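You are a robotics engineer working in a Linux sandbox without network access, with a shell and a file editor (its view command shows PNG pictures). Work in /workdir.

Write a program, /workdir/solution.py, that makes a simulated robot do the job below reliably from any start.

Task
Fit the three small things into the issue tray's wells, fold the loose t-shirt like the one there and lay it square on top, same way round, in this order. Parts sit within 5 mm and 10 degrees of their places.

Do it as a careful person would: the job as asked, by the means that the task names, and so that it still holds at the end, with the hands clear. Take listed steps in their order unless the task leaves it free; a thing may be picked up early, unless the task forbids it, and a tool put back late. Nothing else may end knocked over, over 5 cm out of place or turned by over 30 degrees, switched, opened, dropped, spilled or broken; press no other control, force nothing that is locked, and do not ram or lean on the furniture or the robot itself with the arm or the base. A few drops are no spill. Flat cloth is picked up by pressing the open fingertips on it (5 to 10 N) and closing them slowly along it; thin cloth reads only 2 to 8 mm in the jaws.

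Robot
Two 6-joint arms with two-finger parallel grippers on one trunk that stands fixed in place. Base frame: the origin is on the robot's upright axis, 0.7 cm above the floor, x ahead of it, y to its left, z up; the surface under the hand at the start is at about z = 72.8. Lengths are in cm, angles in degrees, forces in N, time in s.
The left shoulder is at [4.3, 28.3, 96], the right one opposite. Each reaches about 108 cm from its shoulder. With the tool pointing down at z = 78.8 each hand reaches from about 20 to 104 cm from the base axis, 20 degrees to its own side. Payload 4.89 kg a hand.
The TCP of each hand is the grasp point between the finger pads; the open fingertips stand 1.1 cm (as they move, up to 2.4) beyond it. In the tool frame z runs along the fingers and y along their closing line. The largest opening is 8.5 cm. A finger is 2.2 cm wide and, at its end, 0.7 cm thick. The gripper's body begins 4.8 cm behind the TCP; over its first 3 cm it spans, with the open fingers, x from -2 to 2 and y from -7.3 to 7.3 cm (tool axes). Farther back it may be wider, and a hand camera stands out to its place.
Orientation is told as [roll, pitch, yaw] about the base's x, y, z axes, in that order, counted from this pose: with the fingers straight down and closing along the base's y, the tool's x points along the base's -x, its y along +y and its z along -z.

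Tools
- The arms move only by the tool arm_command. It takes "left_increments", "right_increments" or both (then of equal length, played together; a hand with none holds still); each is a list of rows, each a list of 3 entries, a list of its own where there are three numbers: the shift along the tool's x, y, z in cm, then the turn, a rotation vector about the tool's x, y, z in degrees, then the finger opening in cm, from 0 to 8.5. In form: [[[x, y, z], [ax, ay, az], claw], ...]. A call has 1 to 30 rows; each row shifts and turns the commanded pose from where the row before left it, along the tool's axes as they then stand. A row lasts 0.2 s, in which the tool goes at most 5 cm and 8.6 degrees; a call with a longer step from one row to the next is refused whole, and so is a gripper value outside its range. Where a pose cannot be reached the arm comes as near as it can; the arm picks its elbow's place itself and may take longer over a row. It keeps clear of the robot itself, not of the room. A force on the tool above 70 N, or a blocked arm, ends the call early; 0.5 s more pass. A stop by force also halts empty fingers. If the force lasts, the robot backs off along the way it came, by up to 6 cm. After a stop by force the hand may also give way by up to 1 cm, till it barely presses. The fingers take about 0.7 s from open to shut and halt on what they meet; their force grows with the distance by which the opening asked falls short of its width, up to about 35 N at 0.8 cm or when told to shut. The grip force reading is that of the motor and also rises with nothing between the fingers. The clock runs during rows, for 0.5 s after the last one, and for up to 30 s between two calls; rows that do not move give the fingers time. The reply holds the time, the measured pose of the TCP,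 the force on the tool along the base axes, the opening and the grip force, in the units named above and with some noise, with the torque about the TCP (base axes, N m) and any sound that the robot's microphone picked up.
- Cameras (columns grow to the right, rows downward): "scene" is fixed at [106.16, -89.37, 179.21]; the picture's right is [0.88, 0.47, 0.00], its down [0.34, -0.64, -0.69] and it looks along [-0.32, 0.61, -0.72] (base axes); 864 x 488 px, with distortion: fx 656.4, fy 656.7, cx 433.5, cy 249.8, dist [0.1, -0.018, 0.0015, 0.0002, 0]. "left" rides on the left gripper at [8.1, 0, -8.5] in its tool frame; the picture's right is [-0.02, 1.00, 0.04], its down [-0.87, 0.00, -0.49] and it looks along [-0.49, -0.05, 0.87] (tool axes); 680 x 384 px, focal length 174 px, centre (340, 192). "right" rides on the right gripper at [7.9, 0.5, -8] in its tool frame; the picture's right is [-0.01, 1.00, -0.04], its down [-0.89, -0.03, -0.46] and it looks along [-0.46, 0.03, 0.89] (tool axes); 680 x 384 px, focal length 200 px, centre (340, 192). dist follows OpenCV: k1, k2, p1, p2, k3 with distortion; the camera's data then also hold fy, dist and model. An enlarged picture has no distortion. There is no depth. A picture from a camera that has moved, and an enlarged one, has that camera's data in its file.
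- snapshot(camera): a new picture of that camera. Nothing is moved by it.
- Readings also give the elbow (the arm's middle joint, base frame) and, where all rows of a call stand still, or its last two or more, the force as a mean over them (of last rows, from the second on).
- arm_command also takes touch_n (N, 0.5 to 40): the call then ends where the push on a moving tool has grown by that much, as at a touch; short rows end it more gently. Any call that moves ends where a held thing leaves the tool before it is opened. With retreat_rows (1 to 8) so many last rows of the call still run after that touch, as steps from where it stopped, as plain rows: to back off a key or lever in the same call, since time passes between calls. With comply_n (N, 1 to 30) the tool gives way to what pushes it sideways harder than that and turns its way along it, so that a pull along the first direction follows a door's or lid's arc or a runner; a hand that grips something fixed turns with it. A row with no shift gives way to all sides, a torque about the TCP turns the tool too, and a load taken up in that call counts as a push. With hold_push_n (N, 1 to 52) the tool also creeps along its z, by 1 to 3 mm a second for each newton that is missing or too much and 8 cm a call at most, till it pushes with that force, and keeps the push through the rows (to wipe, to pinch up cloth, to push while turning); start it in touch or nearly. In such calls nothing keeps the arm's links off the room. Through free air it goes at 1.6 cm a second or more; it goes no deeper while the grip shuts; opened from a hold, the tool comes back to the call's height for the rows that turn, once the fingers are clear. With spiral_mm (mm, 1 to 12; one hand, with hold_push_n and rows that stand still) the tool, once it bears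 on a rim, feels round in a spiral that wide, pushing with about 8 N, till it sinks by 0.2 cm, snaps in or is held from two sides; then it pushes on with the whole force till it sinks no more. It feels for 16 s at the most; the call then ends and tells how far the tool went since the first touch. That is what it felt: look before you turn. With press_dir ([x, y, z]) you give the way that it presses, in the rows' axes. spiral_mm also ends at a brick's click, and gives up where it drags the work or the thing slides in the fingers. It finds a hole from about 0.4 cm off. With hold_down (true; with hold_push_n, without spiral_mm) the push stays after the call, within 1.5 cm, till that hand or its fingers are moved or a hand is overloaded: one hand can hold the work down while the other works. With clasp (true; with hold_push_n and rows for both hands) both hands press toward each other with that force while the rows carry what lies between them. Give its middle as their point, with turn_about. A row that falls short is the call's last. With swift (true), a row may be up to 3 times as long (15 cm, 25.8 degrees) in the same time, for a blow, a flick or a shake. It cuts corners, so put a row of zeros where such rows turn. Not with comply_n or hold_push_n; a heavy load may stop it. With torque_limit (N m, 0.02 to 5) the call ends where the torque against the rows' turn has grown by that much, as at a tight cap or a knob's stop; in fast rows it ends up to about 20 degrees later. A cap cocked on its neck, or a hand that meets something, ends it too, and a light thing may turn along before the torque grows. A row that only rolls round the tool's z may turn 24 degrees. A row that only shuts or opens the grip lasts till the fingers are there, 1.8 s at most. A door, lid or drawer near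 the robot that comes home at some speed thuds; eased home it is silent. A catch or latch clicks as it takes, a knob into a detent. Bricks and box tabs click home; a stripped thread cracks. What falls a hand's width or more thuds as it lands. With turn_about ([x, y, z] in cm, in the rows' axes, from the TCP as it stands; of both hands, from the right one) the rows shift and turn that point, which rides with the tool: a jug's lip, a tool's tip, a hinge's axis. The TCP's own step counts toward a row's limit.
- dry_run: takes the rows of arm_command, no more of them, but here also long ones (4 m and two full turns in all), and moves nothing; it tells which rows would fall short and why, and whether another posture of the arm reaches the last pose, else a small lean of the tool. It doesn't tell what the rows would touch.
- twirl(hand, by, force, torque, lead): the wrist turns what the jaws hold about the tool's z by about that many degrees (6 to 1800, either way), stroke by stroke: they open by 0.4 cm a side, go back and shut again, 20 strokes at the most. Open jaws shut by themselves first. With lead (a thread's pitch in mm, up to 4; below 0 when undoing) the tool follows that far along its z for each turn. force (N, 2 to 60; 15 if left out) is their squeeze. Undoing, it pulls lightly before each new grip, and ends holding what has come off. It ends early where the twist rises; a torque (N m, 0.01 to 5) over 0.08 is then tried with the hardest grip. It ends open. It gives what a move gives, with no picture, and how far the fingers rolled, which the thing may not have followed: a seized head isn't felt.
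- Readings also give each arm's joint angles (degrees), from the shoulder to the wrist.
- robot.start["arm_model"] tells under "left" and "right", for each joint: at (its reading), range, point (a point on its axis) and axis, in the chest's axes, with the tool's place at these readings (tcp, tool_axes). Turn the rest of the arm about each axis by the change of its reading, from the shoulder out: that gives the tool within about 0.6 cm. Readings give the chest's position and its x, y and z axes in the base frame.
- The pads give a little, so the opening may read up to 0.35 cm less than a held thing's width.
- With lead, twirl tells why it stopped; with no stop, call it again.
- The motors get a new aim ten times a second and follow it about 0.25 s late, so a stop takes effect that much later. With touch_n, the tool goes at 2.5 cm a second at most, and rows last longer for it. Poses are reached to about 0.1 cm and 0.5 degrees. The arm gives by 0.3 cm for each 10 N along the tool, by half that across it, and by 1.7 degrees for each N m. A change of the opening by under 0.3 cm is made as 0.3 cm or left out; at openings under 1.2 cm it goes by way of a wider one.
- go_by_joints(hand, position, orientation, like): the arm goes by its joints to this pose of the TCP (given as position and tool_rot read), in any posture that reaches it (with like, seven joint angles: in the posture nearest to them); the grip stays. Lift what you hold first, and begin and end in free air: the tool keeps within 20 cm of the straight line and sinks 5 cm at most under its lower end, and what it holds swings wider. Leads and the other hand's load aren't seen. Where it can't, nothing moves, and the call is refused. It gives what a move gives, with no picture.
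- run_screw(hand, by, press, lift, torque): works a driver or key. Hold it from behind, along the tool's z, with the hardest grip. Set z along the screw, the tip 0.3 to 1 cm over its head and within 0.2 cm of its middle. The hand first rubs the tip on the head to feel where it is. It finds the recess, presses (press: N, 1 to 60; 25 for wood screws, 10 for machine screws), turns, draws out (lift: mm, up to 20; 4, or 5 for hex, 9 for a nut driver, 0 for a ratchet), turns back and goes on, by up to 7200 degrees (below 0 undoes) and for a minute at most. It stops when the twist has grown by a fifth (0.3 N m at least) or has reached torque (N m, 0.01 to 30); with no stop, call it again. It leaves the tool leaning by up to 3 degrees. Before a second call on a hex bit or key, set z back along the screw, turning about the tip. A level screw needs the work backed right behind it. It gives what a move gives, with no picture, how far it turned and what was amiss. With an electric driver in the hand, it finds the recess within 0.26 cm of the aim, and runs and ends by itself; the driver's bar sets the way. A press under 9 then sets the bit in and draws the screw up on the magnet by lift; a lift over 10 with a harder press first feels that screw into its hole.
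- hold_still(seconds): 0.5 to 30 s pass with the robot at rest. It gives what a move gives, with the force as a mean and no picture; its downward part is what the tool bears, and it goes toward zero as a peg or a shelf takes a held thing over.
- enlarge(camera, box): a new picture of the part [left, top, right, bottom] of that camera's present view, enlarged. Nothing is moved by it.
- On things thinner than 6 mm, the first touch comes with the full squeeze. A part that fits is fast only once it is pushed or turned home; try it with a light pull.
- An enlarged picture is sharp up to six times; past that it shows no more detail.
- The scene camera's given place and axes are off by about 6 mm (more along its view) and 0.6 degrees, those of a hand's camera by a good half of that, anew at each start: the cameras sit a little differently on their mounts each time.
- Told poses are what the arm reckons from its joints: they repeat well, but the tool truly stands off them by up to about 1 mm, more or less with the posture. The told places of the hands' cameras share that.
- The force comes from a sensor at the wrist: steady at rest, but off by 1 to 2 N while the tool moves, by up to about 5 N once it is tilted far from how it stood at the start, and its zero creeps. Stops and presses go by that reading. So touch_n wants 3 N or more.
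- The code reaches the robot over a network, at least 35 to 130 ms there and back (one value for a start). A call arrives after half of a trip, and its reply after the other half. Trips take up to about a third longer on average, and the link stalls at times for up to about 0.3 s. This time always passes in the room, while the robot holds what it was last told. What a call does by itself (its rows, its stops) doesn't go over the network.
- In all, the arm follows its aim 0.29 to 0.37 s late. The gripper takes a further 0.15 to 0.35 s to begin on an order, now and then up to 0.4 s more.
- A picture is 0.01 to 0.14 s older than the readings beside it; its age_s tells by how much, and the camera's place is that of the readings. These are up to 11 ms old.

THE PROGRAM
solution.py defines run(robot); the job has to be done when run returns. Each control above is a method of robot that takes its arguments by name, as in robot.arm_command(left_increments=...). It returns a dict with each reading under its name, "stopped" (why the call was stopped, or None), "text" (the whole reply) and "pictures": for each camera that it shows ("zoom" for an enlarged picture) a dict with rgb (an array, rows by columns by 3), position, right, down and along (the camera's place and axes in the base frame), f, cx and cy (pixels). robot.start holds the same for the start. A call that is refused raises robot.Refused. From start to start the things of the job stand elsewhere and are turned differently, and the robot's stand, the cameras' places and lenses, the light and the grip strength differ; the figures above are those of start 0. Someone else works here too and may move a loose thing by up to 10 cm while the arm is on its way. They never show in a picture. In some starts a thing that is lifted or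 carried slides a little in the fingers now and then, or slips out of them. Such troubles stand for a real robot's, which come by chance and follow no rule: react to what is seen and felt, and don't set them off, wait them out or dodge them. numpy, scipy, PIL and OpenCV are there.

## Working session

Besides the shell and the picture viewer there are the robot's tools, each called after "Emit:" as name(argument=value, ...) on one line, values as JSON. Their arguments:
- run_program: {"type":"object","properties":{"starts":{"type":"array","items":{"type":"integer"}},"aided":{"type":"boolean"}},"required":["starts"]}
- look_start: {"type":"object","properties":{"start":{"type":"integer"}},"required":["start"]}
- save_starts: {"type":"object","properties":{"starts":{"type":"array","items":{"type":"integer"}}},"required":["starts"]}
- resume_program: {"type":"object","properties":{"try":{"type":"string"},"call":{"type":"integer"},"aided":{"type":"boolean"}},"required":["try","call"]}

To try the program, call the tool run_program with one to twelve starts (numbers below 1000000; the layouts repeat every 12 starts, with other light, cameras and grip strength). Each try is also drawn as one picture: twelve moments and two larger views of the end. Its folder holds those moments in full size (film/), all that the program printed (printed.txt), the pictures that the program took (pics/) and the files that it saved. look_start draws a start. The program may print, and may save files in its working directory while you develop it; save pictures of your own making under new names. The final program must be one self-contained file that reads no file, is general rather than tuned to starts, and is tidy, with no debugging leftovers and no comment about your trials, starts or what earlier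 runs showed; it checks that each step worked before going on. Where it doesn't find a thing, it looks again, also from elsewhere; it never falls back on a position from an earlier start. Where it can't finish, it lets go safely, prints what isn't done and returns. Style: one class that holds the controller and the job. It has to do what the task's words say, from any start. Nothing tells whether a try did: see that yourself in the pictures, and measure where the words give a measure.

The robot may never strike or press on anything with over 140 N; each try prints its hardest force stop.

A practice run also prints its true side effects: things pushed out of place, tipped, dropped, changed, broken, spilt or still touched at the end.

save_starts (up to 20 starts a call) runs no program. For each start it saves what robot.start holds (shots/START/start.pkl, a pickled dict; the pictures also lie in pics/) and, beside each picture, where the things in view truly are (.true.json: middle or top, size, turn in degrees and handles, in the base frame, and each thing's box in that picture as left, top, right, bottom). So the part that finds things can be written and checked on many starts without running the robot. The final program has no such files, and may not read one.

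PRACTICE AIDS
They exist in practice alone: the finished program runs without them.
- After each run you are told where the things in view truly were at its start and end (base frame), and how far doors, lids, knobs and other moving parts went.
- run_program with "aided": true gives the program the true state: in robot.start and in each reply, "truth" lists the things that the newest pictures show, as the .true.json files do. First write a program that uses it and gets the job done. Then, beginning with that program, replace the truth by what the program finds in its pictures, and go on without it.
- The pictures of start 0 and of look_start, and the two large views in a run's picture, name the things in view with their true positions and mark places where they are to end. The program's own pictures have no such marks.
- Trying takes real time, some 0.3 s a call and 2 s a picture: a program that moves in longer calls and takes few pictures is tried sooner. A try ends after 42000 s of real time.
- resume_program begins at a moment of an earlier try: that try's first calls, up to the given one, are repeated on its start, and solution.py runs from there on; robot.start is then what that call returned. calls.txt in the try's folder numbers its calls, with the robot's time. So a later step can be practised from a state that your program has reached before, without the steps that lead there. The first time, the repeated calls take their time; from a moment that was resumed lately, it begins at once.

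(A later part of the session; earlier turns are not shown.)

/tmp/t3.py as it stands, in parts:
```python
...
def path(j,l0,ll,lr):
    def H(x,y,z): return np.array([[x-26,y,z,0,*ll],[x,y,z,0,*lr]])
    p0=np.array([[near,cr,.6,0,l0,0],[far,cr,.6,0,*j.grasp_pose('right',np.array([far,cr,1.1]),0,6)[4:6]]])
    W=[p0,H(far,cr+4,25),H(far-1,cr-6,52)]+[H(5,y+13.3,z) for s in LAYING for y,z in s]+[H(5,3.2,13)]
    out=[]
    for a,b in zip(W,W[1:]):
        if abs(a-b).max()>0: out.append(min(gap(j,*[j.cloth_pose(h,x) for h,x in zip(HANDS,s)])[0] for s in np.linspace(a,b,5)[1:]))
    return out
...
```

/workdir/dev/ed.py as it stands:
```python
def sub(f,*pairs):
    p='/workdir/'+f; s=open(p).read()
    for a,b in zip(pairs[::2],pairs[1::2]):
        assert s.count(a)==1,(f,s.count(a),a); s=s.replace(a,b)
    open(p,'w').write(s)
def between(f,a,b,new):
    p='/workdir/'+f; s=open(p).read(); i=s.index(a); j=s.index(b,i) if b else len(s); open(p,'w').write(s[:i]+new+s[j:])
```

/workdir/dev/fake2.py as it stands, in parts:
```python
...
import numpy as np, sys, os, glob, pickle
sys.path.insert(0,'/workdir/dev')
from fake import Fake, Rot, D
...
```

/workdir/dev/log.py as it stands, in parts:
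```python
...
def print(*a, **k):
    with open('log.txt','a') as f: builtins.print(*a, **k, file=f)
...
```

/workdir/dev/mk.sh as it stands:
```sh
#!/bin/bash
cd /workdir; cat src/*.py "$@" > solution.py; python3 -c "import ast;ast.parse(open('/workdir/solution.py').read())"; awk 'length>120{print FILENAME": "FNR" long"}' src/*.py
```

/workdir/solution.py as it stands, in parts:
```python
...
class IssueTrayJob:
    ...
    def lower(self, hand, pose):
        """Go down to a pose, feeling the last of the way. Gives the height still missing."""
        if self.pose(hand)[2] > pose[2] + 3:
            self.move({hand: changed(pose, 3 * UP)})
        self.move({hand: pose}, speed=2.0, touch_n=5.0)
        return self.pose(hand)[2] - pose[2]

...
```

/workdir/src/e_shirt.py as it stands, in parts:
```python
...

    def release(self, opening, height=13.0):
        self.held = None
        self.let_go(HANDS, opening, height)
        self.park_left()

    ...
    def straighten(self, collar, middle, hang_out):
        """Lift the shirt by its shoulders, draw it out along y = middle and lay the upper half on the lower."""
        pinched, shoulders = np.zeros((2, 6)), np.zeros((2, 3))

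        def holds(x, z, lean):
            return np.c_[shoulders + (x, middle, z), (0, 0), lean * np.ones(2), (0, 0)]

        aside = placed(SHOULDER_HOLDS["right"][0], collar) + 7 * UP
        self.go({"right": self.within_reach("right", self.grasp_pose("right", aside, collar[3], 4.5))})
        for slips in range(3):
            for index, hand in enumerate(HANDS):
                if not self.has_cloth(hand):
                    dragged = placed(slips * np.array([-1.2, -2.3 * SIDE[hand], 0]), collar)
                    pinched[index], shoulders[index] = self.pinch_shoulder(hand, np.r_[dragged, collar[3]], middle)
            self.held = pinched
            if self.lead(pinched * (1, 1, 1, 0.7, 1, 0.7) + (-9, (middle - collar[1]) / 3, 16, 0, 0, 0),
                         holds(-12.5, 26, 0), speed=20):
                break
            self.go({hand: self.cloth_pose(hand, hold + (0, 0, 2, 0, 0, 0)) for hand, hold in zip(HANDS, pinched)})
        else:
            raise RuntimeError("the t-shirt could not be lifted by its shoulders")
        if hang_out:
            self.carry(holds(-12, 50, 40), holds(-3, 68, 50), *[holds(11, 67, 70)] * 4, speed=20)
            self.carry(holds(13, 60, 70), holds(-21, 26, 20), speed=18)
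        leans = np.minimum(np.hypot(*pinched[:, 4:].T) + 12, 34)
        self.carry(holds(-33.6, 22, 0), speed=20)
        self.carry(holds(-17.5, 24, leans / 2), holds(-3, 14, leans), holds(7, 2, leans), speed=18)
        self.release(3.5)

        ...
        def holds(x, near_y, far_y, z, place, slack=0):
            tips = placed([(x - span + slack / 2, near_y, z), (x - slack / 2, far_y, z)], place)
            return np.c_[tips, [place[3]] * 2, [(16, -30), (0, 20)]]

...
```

```bash
cd /workdir && python3 - <<'EOF'
import sys; sys.path.insert(0,'/workdir/dev')
from ed import *
sub('src/e_shirt.py',"holds(-33.6, 22, 0)","holds(-32.5 if hang_out else -33.6, 22, 0)",
'''draw it out along y = middle and lay the upper half on the lower."""''','''draw it out along y = middle and lay the upper half on the lower.

        A shoulder that slips out as they rise is pinched again, a little towards the other, which dragged it.
        """''',
"    def release(self, opening, height=13.0):\n","    def release(self, opening, height=13.0):\n        \"\"\"Let go of the cloth and clear the right hand's view of it.\"\"\"\n")
EOF
dev/mk.sh && python3 dev/fake2.py 0 && python3 dev/fake2.py 11 && cp solution.py dev/v040.py && (python3 -m pyflakes solution.py 2>&1 | head); wc solution.py; grep -nE 'open\(|pickle|truth|START|print\(' solution.py; sed -n 1,82p src/e_shirt.py
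```

```text
Not done: the torch is not in its well; the log book is not in its well; the earpiece case is not in its well; the t-shirt is not folded neatly onto the pile
0 t 587.2
(7.3, 'w3', 'cam', [-23.0, 44.0, 55.0])
Not done: the torch is not in its well; the log book is not in its well; the earpiece case is not in its well; the t-shirt is not folded neatly onto the pile
11 t 529.6
(5.0, 'w3', 'w2', [-26.0, 49.0, 3.0])
python3.13: No module named pyflakes
  924  5441 46834 solution.py
914:                print("Stopped:", trouble)
920:        print("Not done: " + "; ".join(undone) if undone else "The job is done.")
    # ------------------------------------------------------------------ the t-shirt

    def rub(self, poses, parts, push):
        """Press the fingertips on the cloth and take them through these parts of the poses' openings."""
        self.send(list(poses), [[changed(self.pose(hand), opening=poses[hand][6] * part) for hand in poses]
                                for part in parts], hold_push_n=float(max(1.0, push)))

    def idle_push(self, hands):
        """The push that the wrists read in free air."""
        self.reply = self.robot.hold_still(seconds=1.0)
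        return -np.mean([self.reply[hand + "_wrist_force"] @ self.axes @ tool_axes(self.pose(hand))[:, 2]
                         for hand in hands])

    def pinch(self, plans, yaw, push, least, most):
        """Pinch up cloth that reads from least to most in the jaws, at the first spot where that works.

        A hand's plan is (spots, lean, opening). Gives the holds (poses told by the fingertips) and their openings.
        """
        hands, holds, spoilt, wider = list(plans), {}, 0, 0.0
        for _ in range(7):
            poses = {}
            for hand in hands:
                spots, lean, opening = plans[hand]
                tip = spots[spoilt % len(spots)]
                poses[hand] = self.grasp_pose(hand, tip + 0.5 * UP, yaw, opening + wider, lean)
                holds[hand] = np.r_[tip, poses[hand][3:]]
            self.go({hand: self.within_reach(hand, changed(poses[hand], 6 * UP)) for hand in hands})
            idle = self.idle_push(hands)
            self.go(poses)
            rows = max(5, *(int(np.ceil(pose[6])) for pose in poses.values()))
            self.rub(poses, np.r_[1, 1, 1, np.linspace(1, 0, rows)], idle + push)
            if self.reply["stopped"]:
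                self.rub(poses, (0, 0), idle + push)
            hands = [hand for hand in plans if not least <= self.width(hand) <= most]
            if not hands:
                return np.array([holds[hand] for hand in plans])
            too_many = any(self.width(hand) > most for hand in hands)
            self.rub({hand: holds[hand] for hand in hands}, (0.3, 0.6, 0.9, 1.2), idle + 4)  # spreads the ridge again
            self.rise(hands, 4)
            spoilt += too_many
            push += -0.4 if too_many else 0.5
            wider += -0.3 if too_many else 0.3
        self.release(3.0)
        raise RuntimeError("the t-shirt could not be pinched up")

    def has_cloth(self, hand):
        return self.opening[hand] == 0 and self.width(hand) >= 0.1

    def cloth_pose(self, hand, hold):
        """The pose for a hold, leaning further out if the arm's reach needs it."""
        wanted = hold[4:]
        utmost = self.outward(hand, hold)[:2] * np.interp(hold[2], (4, 16, 50), (50, 65, 80))
        return self.least_leaning(
            hand, lambda part: tip_pose(hold[:3], hold[3], wanted + (utmost - wanted) * part / 50, 0), 50)

    def lead(self, *route, speed):
        """Take the pinched cloth through pairs of holds. True if both hands got there with it."""
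        goals = []
        for holds in route:
            rows = np.ceil(np.linalg.norm((holds - self.held)[:, :3], axis=1).max() / (speed * ROW_TIME))
            for step in np.linspace(self.held, holds, max(1, int(rows)) + 1)[1:]:
                goals.append({hand: self.cloth_pose(hand, hold) for hand, hold in zip(HANDS, step)})
            self.held = holds
        return self.move(*goals) and all(self.has_cloth(hand) for hand in HANDS)

    def carry(self, *route, speed):
        """A move with the cloth, which has to work."""
        if not self.lead(*route, speed=speed):
            raise RuntimeError(f"the t-shirt did not come along ({self.reply['stopped'] or 'slipped or out of reach'})")

    def release(self, opening, height=13.0):
        """Let go of the cloth and clear the right hand's view of it."""
        self.held = None
        self.let_go(HANDS, opening, height)
        self.park_left()

    def shirt_picture(self, middle, attempt):
        return self.look(middle + (-3 * attempt, 0, 0), (24 + 4 * attempt, 40), 48 + 4 * attempt, 10 * attempt)

    def find_shirt(self):
        """The places of the loose shirt's collar and hem."""
        for attempt in range(3):
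```

Emit:
run_program(starts=[48000,48001,48002,48003,48004,48005,48006,48007,48008,48009,48010,48011], aided=false)

```text
start 48000: the program ran to its end; ended at 282 s after 158 calls; force stops 0; side effects: none; picture: runs/040_start48000/film.png
truly, at the start (base frame, cm): log book middle [69.2, 30.0, 73.7], turned -82.0 degrees; earpiece case middle [94.9, -23.9, 74.0], turned -130.0 degrees; torch middle [85.1, -25.2, 77.5], turned -109.0 degrees; yellow t-shirt middle [86.3, 11.0, 73.3], its own corners (two of the hem, then the upper outer ends) [[110.0, 36.6, 73.0], [105.1, -12.9, 73.0], [70.3, -24.4, 73.1], [103.9, 39.1, 73.1]], the middle of its top edge [98.7, 1.0, 73.4], 61% lying open; issue tray middle [85.1, -47.3, 73.9], turned -96.0 degrees; folded yellow t-shirt middle [89.7, -47.7, 74.2]
truly, at the end (base frame, cm): log book middle [64.6, -35.2, 74.3], turned -96.0 degrees; earpiece case middle [63.5, -46.2, 74.6], turned -95.0 degrees; torch middle [62.5, -56.0, 78.1], turned -109.0 degrees; yellow t-shirt middle [88.0, -47.8, 76.2], its own corners (two of the hem, then the upper outer ends) [[103.5, -48.8, 75.3], [102.6, -52.2, 75.3], [93.4, -41.4, 76.1], [92.6, -52.6, 75.2]], the middle of its top edge [105.3, -49.1, 76.1], 26% lying open; issue tray middle [85.0, -47.3, 73.9], turned -96.0 degrees; folded yellow t-shirt middle [89.6, -47.8, 74.1]
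The job is done.

start 48001: the program ran to its end; ended at 252 s after 149 calls; force stops 0; side effects: none; picture: runs/040_start48001/film.png
truly, at the start (base frame, cm): log book middle [65.4, 26.2, 75.1], turned -97.0 degrees; earpiece case middle [93.4, -15.4, 75.4], turned -85.0 degrees; torch middle [80.3, -20.1, 78.8], turned -106.0 degrees; yellow t-shirt middle [84.3, 16.4, 74.7], its own corners (two of the hem, then the upper outer ends) [[106.5, 43.4, 74.4], [104.5, -6.3, 74.4], [70.5, -19.8, 74.5], [100.2, 45.5, 74.5]], the middle of its top edge [97.3, 7.1, 74.8], 61% lying open; cleaning cloth middle [22.0, -86.6, 74.3], its own corners [[33.7, -72.5, 74.3], [8.8, -74.6, 74.3], [10.7, -99.8, 74.3], [35.5, -97.7, 74.4]], 100% lying open
truly, at the end (base frame, cm): log book middle [65.4, -30.9, 75.7], turned -92.0 degrees; earpiece case middle [65.0, -41.9, 76.0], turned -95.0 degrees; torch middle [64.6, -51.9, 79.4], turned -106.0 degrees; yellow t-shirt middle [89.4, -41.9, 77.6], its own corners (two of the hem, then the upper outer ends) [[105.7, -41.9, 76.7], [105.5, -47.7, 76.7], [93.2, -35.3, 77.5], [93.7, -47.7, 76.6]], the middle of its top edge [106.5, -43.0, 77.6], 27% lying open; issue tray middle [86.5, -41.7, 75.3], turned -92.0 degrees; folded yellow t-shirt middle [91.1, -41.9, 75.5]
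The job is done.

start 48002: the program ran to its end; ended at 302 s after 167 calls; force stops 0; side effects: none; picture: runs/040_start48002/film.png
truly, at the start (base frame, cm): log book middle [66.8, 20.0, 74.4], turned -89.0 degrees; earpiece case middle [89.8, -24.7, 74.7], turned -105.0 degrees; torch middle [82.9, -30.4, 78.1], turned -94.0 degrees; yellow t-shirt middle [85.5, 6.5, 73.9], its own corners (two of the hem, then the upper outer ends) [[110.6, 30.8, 73.7], [103.0, -18.4, 73.7], [67.6, -27.9, 73.8], [104.6, 33.6, 73.8]], the middle of its top edge [97.4, -4.2, 74.1], 61% lying open; issue tray middle [81.1, -51.7, 74.6], turned -99.0 degrees; folded yellow t-shirt middle [85.7, -52.3, 74.8]
truly, at the end (base frame, cm): log book middle [61.3, -38.6, 75.0], turned -99.0 degrees; earpiece case middle [59.6, -49.5, 75.3], turned -94.0 degrees; torch middle [58.1, -59.3, 78.7], turned -94.0 degrees; yellow t-shirt middle [84.1, -52.2, 76.9], its own corners (two of the hem, then the upper outer ends) [[99.1, -55.5, 76.0], [99.4, -57.9, 75.9], [88.3, -47.0, 76.7], [90.1, -58.1, 75.9]], the middle of its top edge [101.3, -55.8, 77.6], 28% lying open; issue tray middle [81.2, -51.6, 74.6], turned -98.0 degrees; folded yellow t-shirt middle [85.7, -52.3, 74.8]
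The job is done.

start 48003: the program ran to its end; ended at 296 s after 167 calls; force stops 0; side effects: none; picture: runs/040_start48003/film.png
truly, at the start (base frame, cm): log book middle [70.0, 30.8, 74.4], turned -92.0 degrees; earpiece case middle [93.0, -20.7, 74.7], turned -58.0 degrees; torch middle [85.4, -22.4, 78.1], turned -106.0 degrees; yellow t-shirt middle [86.6, 10.9, 73.9], its own corners (two of the hem, then the upper outer ends) [[109.6, 37.2, 73.7], [106.1, -12.4, 73.7], [71.6, -24.8, 73.8], [103.4, 39.5, 73.8]], the middle of its top edge [99.3, 1.2, 74.1], 61% lying open; issue tray middle [87.0, -47.4, 74.6], turned -94.0 degrees
truly, at the end (base frame, cm): log book middle [66.4, -35.8, 75.0], turned -94.0 degrees; earpiece case middle [65.6, -46.8, 75.3], turned -95.0 degrees; torch middle [64.9, -56.9, 78.7], turned -106.0 degrees; yellow t-shirt middle [90.0, -47.0, 77.0], its own corners (two of the hem, then the upper outer ends) [[105.5, -47.7, 76.0], [105.9, -50.8, 75.9], [94.9, -40.6, 77.3], [94.9, -52.4, 75.9]], the middle of its top edge [106.9, -49.1, 77.6], 27% lying open; issue tray middle [87.1, -47.4, 74.6], turned -94.0 degrees; folded yellow t-shirt middle [91.8, -47.7, 74.8]; new speaker middle [80.2, 53.2, 74.1], turned -141.0 degrees
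The job is done.

start 48004: the program ran to its end; ended at 267 s after 158 calls; force stops 0; side effects: none; picture: runs/040_start48004/film.png
truly, at the start (base frame, cm): log book middle [65.4, 29.3, 73.5], turned -78.0 degrees; earpiece case middle [95.2, -19.6, 73.8], turned -79.0 degrees; torch middle [86.1, -20.9, 77.3], turned -125.0 degrees; yellow t-shirt middle [85.5, 14.5, 73.1], its own corners (two of the hem, then the upper outer ends) [[107.2, 41.9, 72.8], [106.1, -7.8, 72.8], [72.2, -21.9, 72.9], [100.9, 43.9, 72.9]], the middle of its top edge [98.6, 5.5, 73.2], 61% lying open; issue tray middle [88.7, -43.6, 73.7], turned -91.0 degrees; folded yellow t-shirt middle [93.3, -43.7, 74.0]
truly, at the end (base frame, cm): log book middle [67.4, -33.3, 74.1], turned -92.0 degrees; earpiece case middle [67.0, -44.2, 74.4], turned -92.0 degrees; torch middle [66.8, -54.2, 77.9], turned -123.0 degrees; yellow t-shirt middle [91.8, -43.9, 76.1], its own corners (two of the hem, then the upper outer ends) [[106.6, -45.4, 75.1], [107.9, -47.9, 75.1], [95.7, -36.7, 75.9], [96.6, -50.2, 75.0]], the middle of its top edge [108.6, -44.9, 75.5], 26% lying open; issue tray middle [88.7, -43.7, 73.7], turned -91.0 degrees; folded yellow t-shirt middle [93.4, -43.8, 74.0]
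The job is done.

start 48005: the program ran to its end; ended at 247 s after 149 calls; force stops 0; side effects: none; picture: runs/040_start48005/film.png
truly, at the start (base frame, cm): log book middle [65.9, 7.2, 74.6], turned -101.0 degrees; earpiece case middle [82.2, -30.7, 74.9], turned -97.0 degrees; torch middle [89.7, -25.3, 78.3], turned -100.0 degrees; yellow t-shirt middle [85.1, 3.6, 74.2], its own corners (two of the hem, then the upper outer ends) [[110.1, 28.0, 73.9], [102.6, -21.2, 73.9], [67.2, -30.8, 74.0], [104.1, 30.8, 74.0]], the middle of its top edge [97.0, -7.1, 74.3], 61% lying open; issue tray middle [80.8, -54.5, 74.8], turned -99.0 degrees; folded yellow t-shirt middle [85.4, -55.2, 75.0]
truly, at the end (base frame, cm): log book middle [61.0, -41.3, 75.2], turned -99.0 degrees; earpiece case middle [59.2, -52.2, 75.5], turned -99.0 degrees; torch middle [57.7, -62.1, 78.9], turned -100.0 degrees; yellow t-shirt middle [84.2, -54.8, 77.1], its own corners (two of the hem, then the upper outer ends) [[99.6, -57.5, 76.2], [100.3, -63.1, 76.1], [88.1, -48.6, 77.0], [89.1, -62.4, 76.1]], the middle of its top edge [100.9, -57.7, 77.2], 26% lying open; issue tray middle [80.6, -54.6, 74.8], turned -99.0 degrees; folded yellow t-shirt middle [85.2, -55.3, 75.0]
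The job is done.

start 48006: the program ran to its end; ended at 260 s after 149 calls; force stops 0; side effects: none; picture: runs/040_start48006/film.png
truly, at the start (base frame, cm): log book middle [66.4, 18.5, 73.7], turned -77.0 degrees; earpiece case middle [87.8, -23.5, 74.0], turned -66.0 degrees; torch middle [93.2, -14.6, 77.4], turned -78.0 degrees; yellow t-shirt middle [85.9, 11.2, 73.2], its own corners (two of the hem, then the upper outer ends) [[108.6, 37.7, 72.9], [105.7, -11.9, 72.9], [71.3, -24.8, 73.0], [102.4, 40.0, 73.0]], the middle of its top edge [98.7, 1.6, 73.4], 61% lying open; issue tray middle [87.0, -47.1, 73.9], turned -93.0 degrees
truly, at the end (base frame, cm): log book middle [66.0, -35.8, 74.3], turned -93.0 degrees; earpiece case middle [65.3, -46.7, 74.6], turned -91.0 degrees; torch middle [64.7, -56.7, 78.0], turned -79.0 degrees; yellow t-shirt middle [89.3, -47.3, 76.2], its own corners (two of the hem, then the upper outer ends) [[104.7, -49.6, 75.3], [104.6, -53.5, 75.2], [94.3, -40.2, 76.0], [93.7, -54.6, 75.2]], the middle of its top edge [105.9, -48.3, 76.3], 25% lying open; issue tray middle [86.8, -47.2, 73.9], turned -94.0 degrees; folded yellow t-shirt middle [91.4, -47.5, 74.1]
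The job is done.

start 48007: the program ran to its end; ended at 305 s after 167 calls; force stops 0; side effects: none; picture: runs/040_start48007/film.png
truly, at the start (base frame, cm): log book middle [69.7, 28.1, 75.2], turned -89.0 degrees; earpiece case middle [92.0, -15.0, 75.5], turned -90.0 degrees; torch middle [85.8, -22.8, 79.0], turned -71.0 degrees; yellow t-shirt middle [85.8, 12.8, 74.8], its own corners (two of the hem, then the upper outer ends) [[108.4, 39.4, 74.5], [105.6, -10.3, 74.5], [71.3, -23.2, 74.6], [102.2, 41.6, 74.6]], the middle of its top edge [98.6, 3.3, 74.9], 61% lying open; issue tray middle [87.0, -45.5, 75.4], turned -93.0 degrees; folded yellow t-shirt middle [91.6, -45.7, 75.7]
truly, at the end (base frame, cm): log book middle [66.0, -33.8, 75.8], turned -93.0 degrees; earpiece case middle [65.3, -44.9, 76.1], turned -92.0 degrees; torch middle [64.8, -54.9, 79.6], turned -71.0 degrees; yellow t-shirt middle [89.3, -45.3, 78.0], its own corners (two of the hem, then the upper outer ends) [[103.0, -47.8, 76.8], [105.0, -51.0, 76.8], [93.5, -39.4, 77.8], [93.8, -50.9, 76.8]], the middle of its top edge [105.8, -46.1, 77.2], 26% lying open; issue tray middle [86.8, -45.4, 75.4], turned -94.0 degrees; folded yellow t-shirt middle [91.5, -45.6, 75.6]
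The job is done.

start 48008: the program ran to its end; ended at 281 s after 158 calls; force stops 0; side effects: none; picture: runs/040_start48008/film.png
truly, at the start (base frame, cm): log book middle [66.2, 16.4, 74.5], turned -117.0 degrees; earpiece case middle [83.2, -26.8, 74.8], turned -80.0 degrees; torch middle [91.2, -20.8, 78.2], turned -84.0 degrees; yellow t-shirt middle [84.6, 6.1, 74.0], its own corners (two of the hem, then the upper outer ends) [[108.9, 31.3, 73.7], [102.9, -18.1, 73.7], [67.9, -28.9, 73.9], [102.8, 33.9, 73.9]], the middle of its top edge [96.8, -4.2, 74.2], 61% lying open; issue tray middle [82.2, -52.1, 74.7], turned -97.0 degrees; folded yellow t-shirt middle [86.8, -52.6, 74.9]
truly, at the end (base frame, cm): log book middle [61.9, -39.7, 75.1], turned -96.0 degrees; earpiece case middle [60.6, -50.6, 75.4], turned -96.0 degrees; torch middle [59.6, -60.5, 78.8], turned -83.0 degrees; yellow t-shirt middle [85.0, -52.2, 77.1], its own corners (two of the hem, then the upper outer ends) [[102.2, -51.9, 76.1], [100.0, -56.1, 76.0], [89.2, -45.4, 76.9], [89.0, -58.5, 76.1]], the middle of its top edge [101.6, -53.8, 77.3], 26% lying open; issue tray middle [82.2, -51.9, 74.7], turned -96.0 degrees; folded yellow t-shirt middle [86.8, -52.4, 74.9]
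The job is done.

start 48009: the program ran to its end; ended at 255 s after 149 calls; force stops 0; side effects: none; picture: runs/040_start48009/film.png
truly, at the start (base frame, cm): log book middle [69.5, 24.8, 74.1], turned -126.0 degrees; earpiece case middle [94.9, -26.3, 74.4], turned -85.0 degrees; torch middle [85.6, -25.4, 77.8], turned -62.0 degrees; yellow t-shirt middle [87.0, 9.9, 73.6], its own corners (two of the hem, then the upper outer ends) [[111.1, 35.2, 73.3], [105.4, -14.3, 73.3], [70.4, -25.2, 73.4], [105.0, 37.7, 73.4]], the middle of its top edge [99.2, -0.3, 73.8], 61% lying open; issue tray middle [84.8, -48.4, 74.3], turned -97.0 degrees; new speaker middle [88.8, 48.5, 73.8], turned -50.0 degrees; folded yellow t-shirt middle [89.4, -48.9, 74.5]
truly, at the end (base frame, cm): log book middle [64.5, -35.8, 74.7], turned -97.0 degrees; earpiece case middle [63.2, -46.8, 75.0], turned -97.0 degrees; torch middle [61.9, -56.6, 78.4], turned -63.0 degrees; yellow t-shirt middle [87.4, -48.7, 76.8], its own corners (two of the hem, then the upper outer ends) [[101.1, -52.1, 75.6], [101.9, -52.2, 75.8], [92.6, -42.7, 77.6], [93.1, -53.4, 75.6]], the middle of its top edge [104.5, -50.3, 75.7], 27% lying open; issue tray middle [84.7, -48.3, 74.3], turned -97.0 degrees; folded yellow t-shirt middle [89.3, -48.8, 74.5]
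The job is done.

start 48010: the program ran to its end; ended at 243 s after 149 calls; force stops 0; side effects: none; picture: runs/040_start48010/film.png
truly, at the start (base frame, cm): log book middle [67.1, 31.0, 73.8], turned -67.0 degrees; earpiece case middle [91.8, -23.4, 74.1], turned -97.0 degrees; torch middle [92.1, -15.6, 77.5], turned -111.0 degrees; yellow t-shirt middle [85.5, 12.1, 73.3], its own corners (two of the hem, then the upper outer ends) [[108.2, 38.7, 73.0], [105.2, -11.0, 73.0], [70.8, -23.7, 73.2], [102.0, 40.9, 73.2]], the middle of its top edge [98.3, 2.6, 73.5], 61% lying open; issue tray middle [86.4, -46.1, 74.0], turned -94.0 degrees
truly, at the end (base frame, cm): log book middle [65.4, -34.7, 74.4], turned -94.0 degrees; earpiece case middle [64.7, -45.6, 74.7], turned -92.0 degrees; torch middle [64.0, -55.7, 78.1], turned -111.0 degrees; yellow t-shirt middle [89.9, -45.7, 76.3], its own corners (two of the hem, then the upper outer ends) [[106.8, -45.4, 75.4], [105.4, -50.0, 75.3], [94.5, -38.9, 76.1], [95.2, -52.0, 75.3]], the middle of its top edge [106.8, -47.7, 76.6], 27% lying open; issue tray middle [86.3, -46.0, 74.0], turned -94.0 degrees; folded yellow t-shirt middle [91.0, -46.3, 74.2]
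The job is done.

start 48011: the program ran to its end; ended at 279 s after 158 calls; force stops 0; side effects: none; picture: runs/040_start48011/film.png
truly, at the start (base frame, cm): log book middle [63.8, 29.1, 74.6], turned -67.0 degrees; earpiece case middle [91.1, -9.7, 74.9], turned -97.0 degrees; torch middle [83.7, -13.3, 78.4], turned -67.0 degrees; yellow t-shirt middle [83.7, 21.4, 74.2], its own corners (two of the hem, then the upper outer ends) [[103.5, 50.2, 73.9], [105.7, 0.4, 73.9], [72.8, -15.8, 74.0], [97.1, 51.7, 74.0]], the middle of its top edge [97.4, 13.2, 74.3], 61% lying open; issue tray middle [90.7, -36.5, 74.8], turned -88.0 degrees
truly, at the end (base frame, cm): log book middle [69.0, -27.5, 75.2], turned -88.0 degrees; earpiece case middle [69.4, -38.5, 75.5], turned -87.0 degrees; torch middle [69.8, -48.4, 79.0], turned -67.0 degrees; yellow t-shirt middle [93.3, -36.6, 77.5], its own corners (two of the hem, then the upper outer ends) [[107.7, -38.0, 76.2], [108.6, -39.2, 76.1], [97.4, -29.5, 77.4], [98.6, -40.8, 76.1]], the middle of its top edge [110.6, -34.5, 76.3], 26% lying open; issue tray middle [90.9, -36.5, 74.8], turned -87.0 degrees; folded yellow t-shirt middle [95.6, -36.3, 75.0]
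The job is done.
```

```bash
cd /workdir && python3 dev/fin.py 040 && python3 - <<'EOF'
import numpy as np
# true end places from the run's reply: book, case, torch (x,y,z,yaw), tray (x,y,z,yaw)
D={0:[(64.6,-35.2,74.3,-96),(63.5,-46.2,74.6,-95),(62.5,-56.0,78.1,0),(85.0,-47.3,73.9,-96)],
1:[(65.4,-30.9,75.7,-92),(65.0,-41.9,76.0,-95),(64.6,-51.9,79.4,0),(86.5,-41.7,75.3,-92)],
2:[(61.3,-38.6,75.0,-99),(59.6,-49.5,75.3,-94),(58.1,-59.3,78.7,0),(81.2,-51.6,74.6,-98)],
3:[(66.4,-35.8,75.0,-94),(65.6,-46.8,75.3,-95),(64.9,-56.9,78.7,0),(87.1,-47.4,74.6,-94)],
4:[(67.4,-33.3,74.1,-92),(67.0,-44.2,74.4,-92),(66.8,-54.2,77.9,0),(88.7,-43.7,73.7,-91)],
5:[(61.0,-41.3,75.2,-99),(59.2,-52.2,75.5,-99),(57.7,-62.1,78.9,0),(80.6,-54.6,74.8,-99)],
6:[(66.0,-35.8,74.3,-93),(65.3,-46.7,74.6,-91),(64.7,-56.7,78.0,0),(86.8,-47.2,73.9,-94)],
7:[(66.0,-33.8,75.8,-93),(65.3,-44.9,76.1,-92),(64.8,-54.9,79.6,0),(86.8,-45.4,75.4,-94)],
8:[(61.9,-39.7,75.1,-96),(60.6,-50.6,75.4,-96),(59.6,-60.5,78.8,0),(82.2,-51.9,74.7,-96)],
9:[(64.5,-35.8,74.7,-97),(63.2,-46.8,75.0,-97),(61.9,-56.6,78.4,0),(84.7,-48.3,74.3,-97)],
10:[(65.4,-34.7,74.4,-94),(64.7,-45.6,74.7,-92),(64.0,-55.7,78.1,0),(86.3,-46.0,74.0,-94)],
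11:[(69.0,-27.5,75.2,-88),(69.4,-38.5,75.5,-87),(69.8,-48.4,79.0,0),(90.9,-36.5,74.8,-87)]}
W=np.array([(-21.5,10),(-21.5,-1),(-21.5,-11)])
for k,v in D.items():
    v=np.array(v); t=v[3]
    def miss(d):
        a=np.radians(t[3]+90+d); R=np.array([[np.cos(a),-np.sin(a)],[np.sin(a),np.cos(a)]]); return np.linalg.norm((v[:3,:2]-t[:2])@R-W,axis=1)*10
    print(48000+k,'mm off wells',miss(0).round(1),'worst over yaw rounding',max(miss(d).max() for d in(-.5,.5)).round(1),'height',(v[:3,2]-t[2]).round(1),'yaw',v[:2,3]-t[3])
EOF
```

```text
48000 tray [-11.1  13.2   0.    1. ] 0.71 out near/right/far/left [0.5 0.2 0.7 0.1] size [35.3 27.3] print [-2.3  0.5]
48001 tray [-11.   13.8   0.    0.8] 0.7 out near/right/far/left [-0.3  0.5  0.8  0.7] size [34.6 28.2] print [-2.3 -0.2]
48002 tray [-11.5  13.8   0.    1. ] 0.47 out near/right/far/left [-0.7  0.9  1.6  0.1] size [35. 28.] print [-1.3 -0.4]
48003 tray [-11.   13.7   0.    0.8] 0.75 out near/right/far/left [0.7 0.3 0.8 1.7] size [35.6 29. ] print [-2.6  0.4]
48004 tray [-11.3  13.1   0.    0.5] 0.71 out near/right/far/left [ 0.5 -0.1  0.6 -0.1] size [35.2 26.8] print [-2.1  0. ]
48005 tray [-11.6  13.3   0.    0.8] 0.71 out near/right/far/left [-0.5  0.1  1.8  1.1] size [35.4 28.2] print [-1.9  0.8]
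48006 tray [-10.3  13.4   0.    0.5] 0.7 out near/right/far/left [ 0.3 -0.1 -0.4  0.5] size [34.  27.4] print [-3.1  0. ]
48007 tray [-11.   13.3   0.    0.2] 0.74 out near/right/far/left [ 0.9 -0.5 -0.2  0.3] size [34.8 26.8] print [-2.8  0.7]
48008 tray [-11.4  13.4   0.    1. ] 0.75 out near/right/far/left [-0.3  0.1  0.4  0.1] size [34.2 27.2] print [-2.5  0.2]
48009 tray [-10.9  13.3   0.    0.8] 0.75 out near/right/far/left [0.3 0.7 0.2 1.4] size [34.6 29.1] print [-1.9  0.1]
48010 tray [-11.7  13.1   0.    0.8] 0.74 out near/right/far/left [-0.9 -0.3  1.3  1.3] size [34.5 28. ] print [-1.5  0.2]
48011 tray [-11.2  13.1   0.    0.8] 0.62 out near/right/far/left [ 0.9 -0.1  0.4  0.3] size [35.4 27.2] print [-2.3  0.2]
48000 mm off wells [1.1 1.5 0.3] worst over yaw rounding 3.4 height [0.4 0.7 4.2] yaw [0. 1.]
48001 mm off wells [0.7 0.5 0.5] worst over yaw rounding 2.7 height [0.4 0.7 4.1] yaw [ 0. -3.]
48002 mm off wells [1.1 2.  3.4] worst over yaw rounding 5.3 height [0.4 0.7 4.1] yaw [-1.  4.]
48003 mm off wells [1.3 1.  0.3] worst over yaw rounding 3.4 height [0.4 0.7 4.1] yaw [ 0. -1.]
48004 mm off wells [0.3 2.2 2.4] worst over yaw rounding 4.4 height [0.4 0.7 4.2] yaw [-1. -1.]
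48005 mm off wells [0.9 0.3 0.6] worst over yaw rounding 3.0 height [0.4 0.7 4.1] yaw [0. 0.]
48006 mm off wells [0.9 0.2 1.2] worst over yaw rounding 3.0 height [0.4 0.7 4.1] yaw [1. 3.]
48007 mm off wells [1.3 0.2 2.2] worst over yaw rounding 3.7 height [0.4 0.7 4.2] yaw [1. 2.]
48008 mm off wells [0.4 1.2 1.1] worst over yaw rounding 3.2 height [0.4 0.7 4.1] yaw [0. 0.]
48009 mm off wells [0.9 1.3 1.2] worst over yaw rounding 3.2 height [0.4 0.7 4.1] yaw [0. 0.]
48010 mm off wells [2.3 1.3 2.4] worst over yaw rounding 4.4 height [0.4 0.7 4.1] yaw [0. 2.]
48011 mm off wells [1.7 1.5 2.9] worst over yaw rounding 5.0 height [0.4 0.7 4.2] yaw [-1.  0.]
```

View /workdir/pics/o.png

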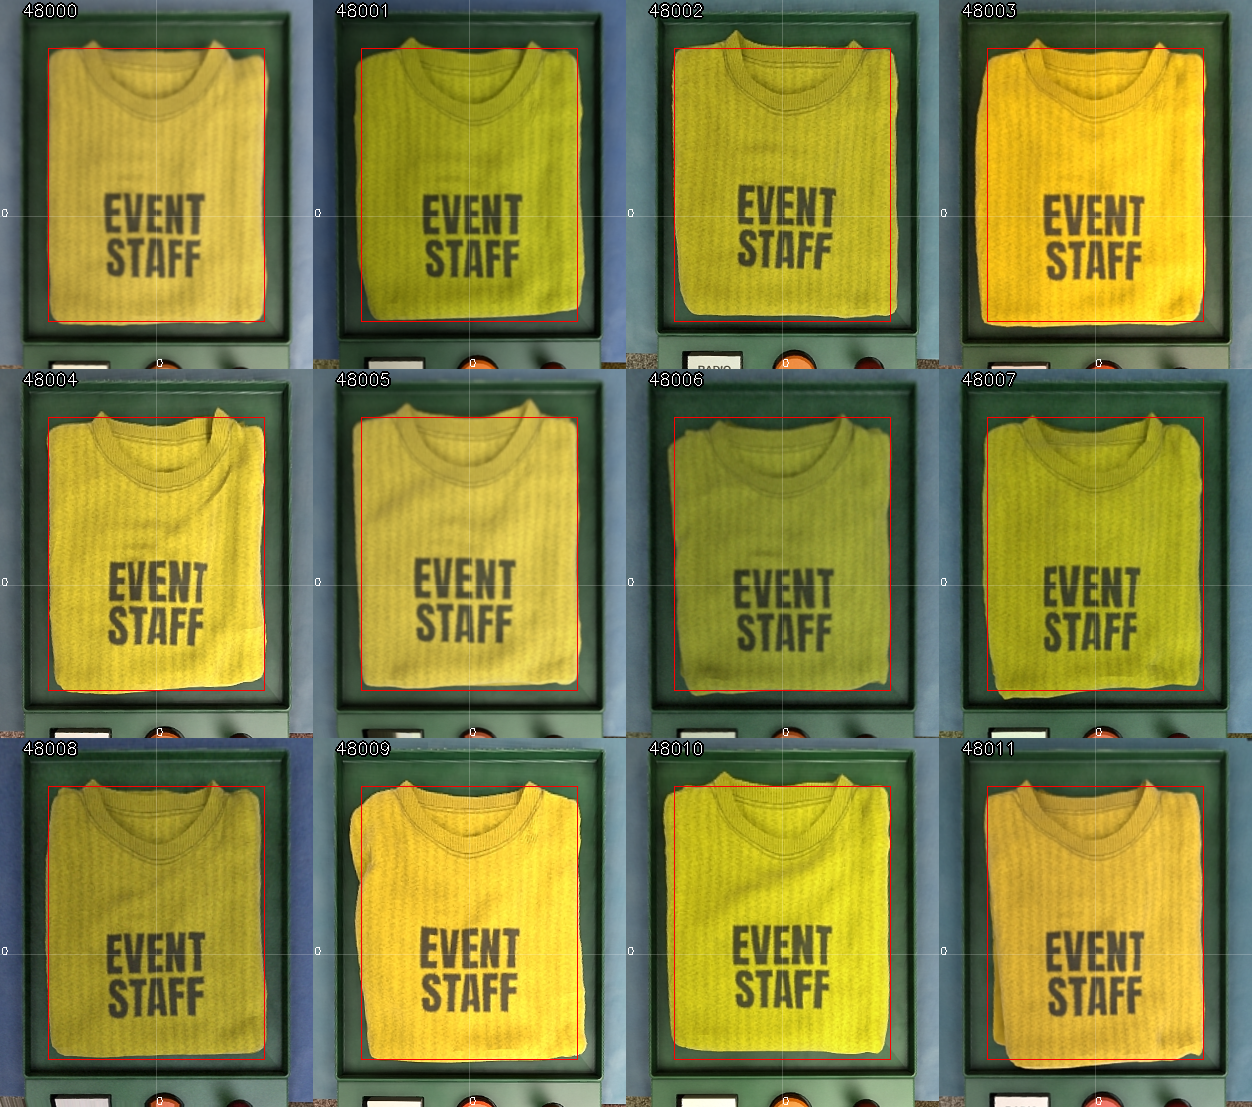

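```bash
cd /workdir && python3 - <<'EOF'
import glob,re
for d in sorted(glob.glob('runs/040_start*')):
    L=[l.split() for l in open(d+'/calls.txt') if l[0].isdigit()]
    s=''.join({'arm_command':'a','enlarge':'E','hold_still':'H'}.get(l[3],'?') for l in L)
    print(d[-5:],re.sub(r'a+',lambda m:'' if len(m[0])==1 else str(len(m[0])),s),[' '.join(l) for l in L if len(l)>4])
EOF
cat runs/040_start*/printed.txt | sort | uniq -c; cmp solution.py runs/040_start48000/solution.py && echo same
```

```text
48000 3EEEEEEEEEE9EEEEEEE9EEEEEE9EEE2H3H9E8EEH18E9E8EEEEEEE []
48001 3EEEEEEEEEE9EEEEEEE9EEEEEE9EEE2H3H9E8EEH18E9EEEEEEE []
48002 3EEEEEEEEEE9EEEEEEE9EEEEEE9EEE2H3H9E8EEH18E9E8E8EEEEEEE []
48003 3EEEEEEEEEE9EEEEEEE9EEEEEE9EEE2H3H9E8EEH18E9E8E8EEEEEEE []
48004 3EEEEEEEEEE9EEEEEEE9EEEEEE9EEE2H3H9E8EEH18E9E8EEEEEEE []
48005 3EEEEEEEEEE9EEEEEEE9EEEEEE9EEE2H3H9E8EEH18E9EEEEEEE []
48006 3EEEEEEEEEE9EEEEEEE9EEEEEE9EEE2H3H9E8EEH18E9EEEEEEE []
48007 3EEEEEEEEEE9EEEEEEE9EEEEEE9EEE2H3H9E8EEH18E9E8E8EEEEEEE []
48008 3EEEEEEEEEE9EEEEEEE9EEEEEE9EEE2H3H9E8EEH18E9E8EEEEEEE []
48009 3EEEEEEEEEE9EEEEEEE9EEEEEE9EEE2H3H9E8EEH18E9EEEEEEE []
48010 3EEEEEEEEEE9EEEEEEE9EEEEEE9EEE2H3H9E8EEH18E9EEEEEEE []
48011 3EEEEEEEEEE9EEEEEEE9EEEEEE9EEE2H3H9E8EEH18E9E8EEEEEEE []
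     12 The job is done.
same
```

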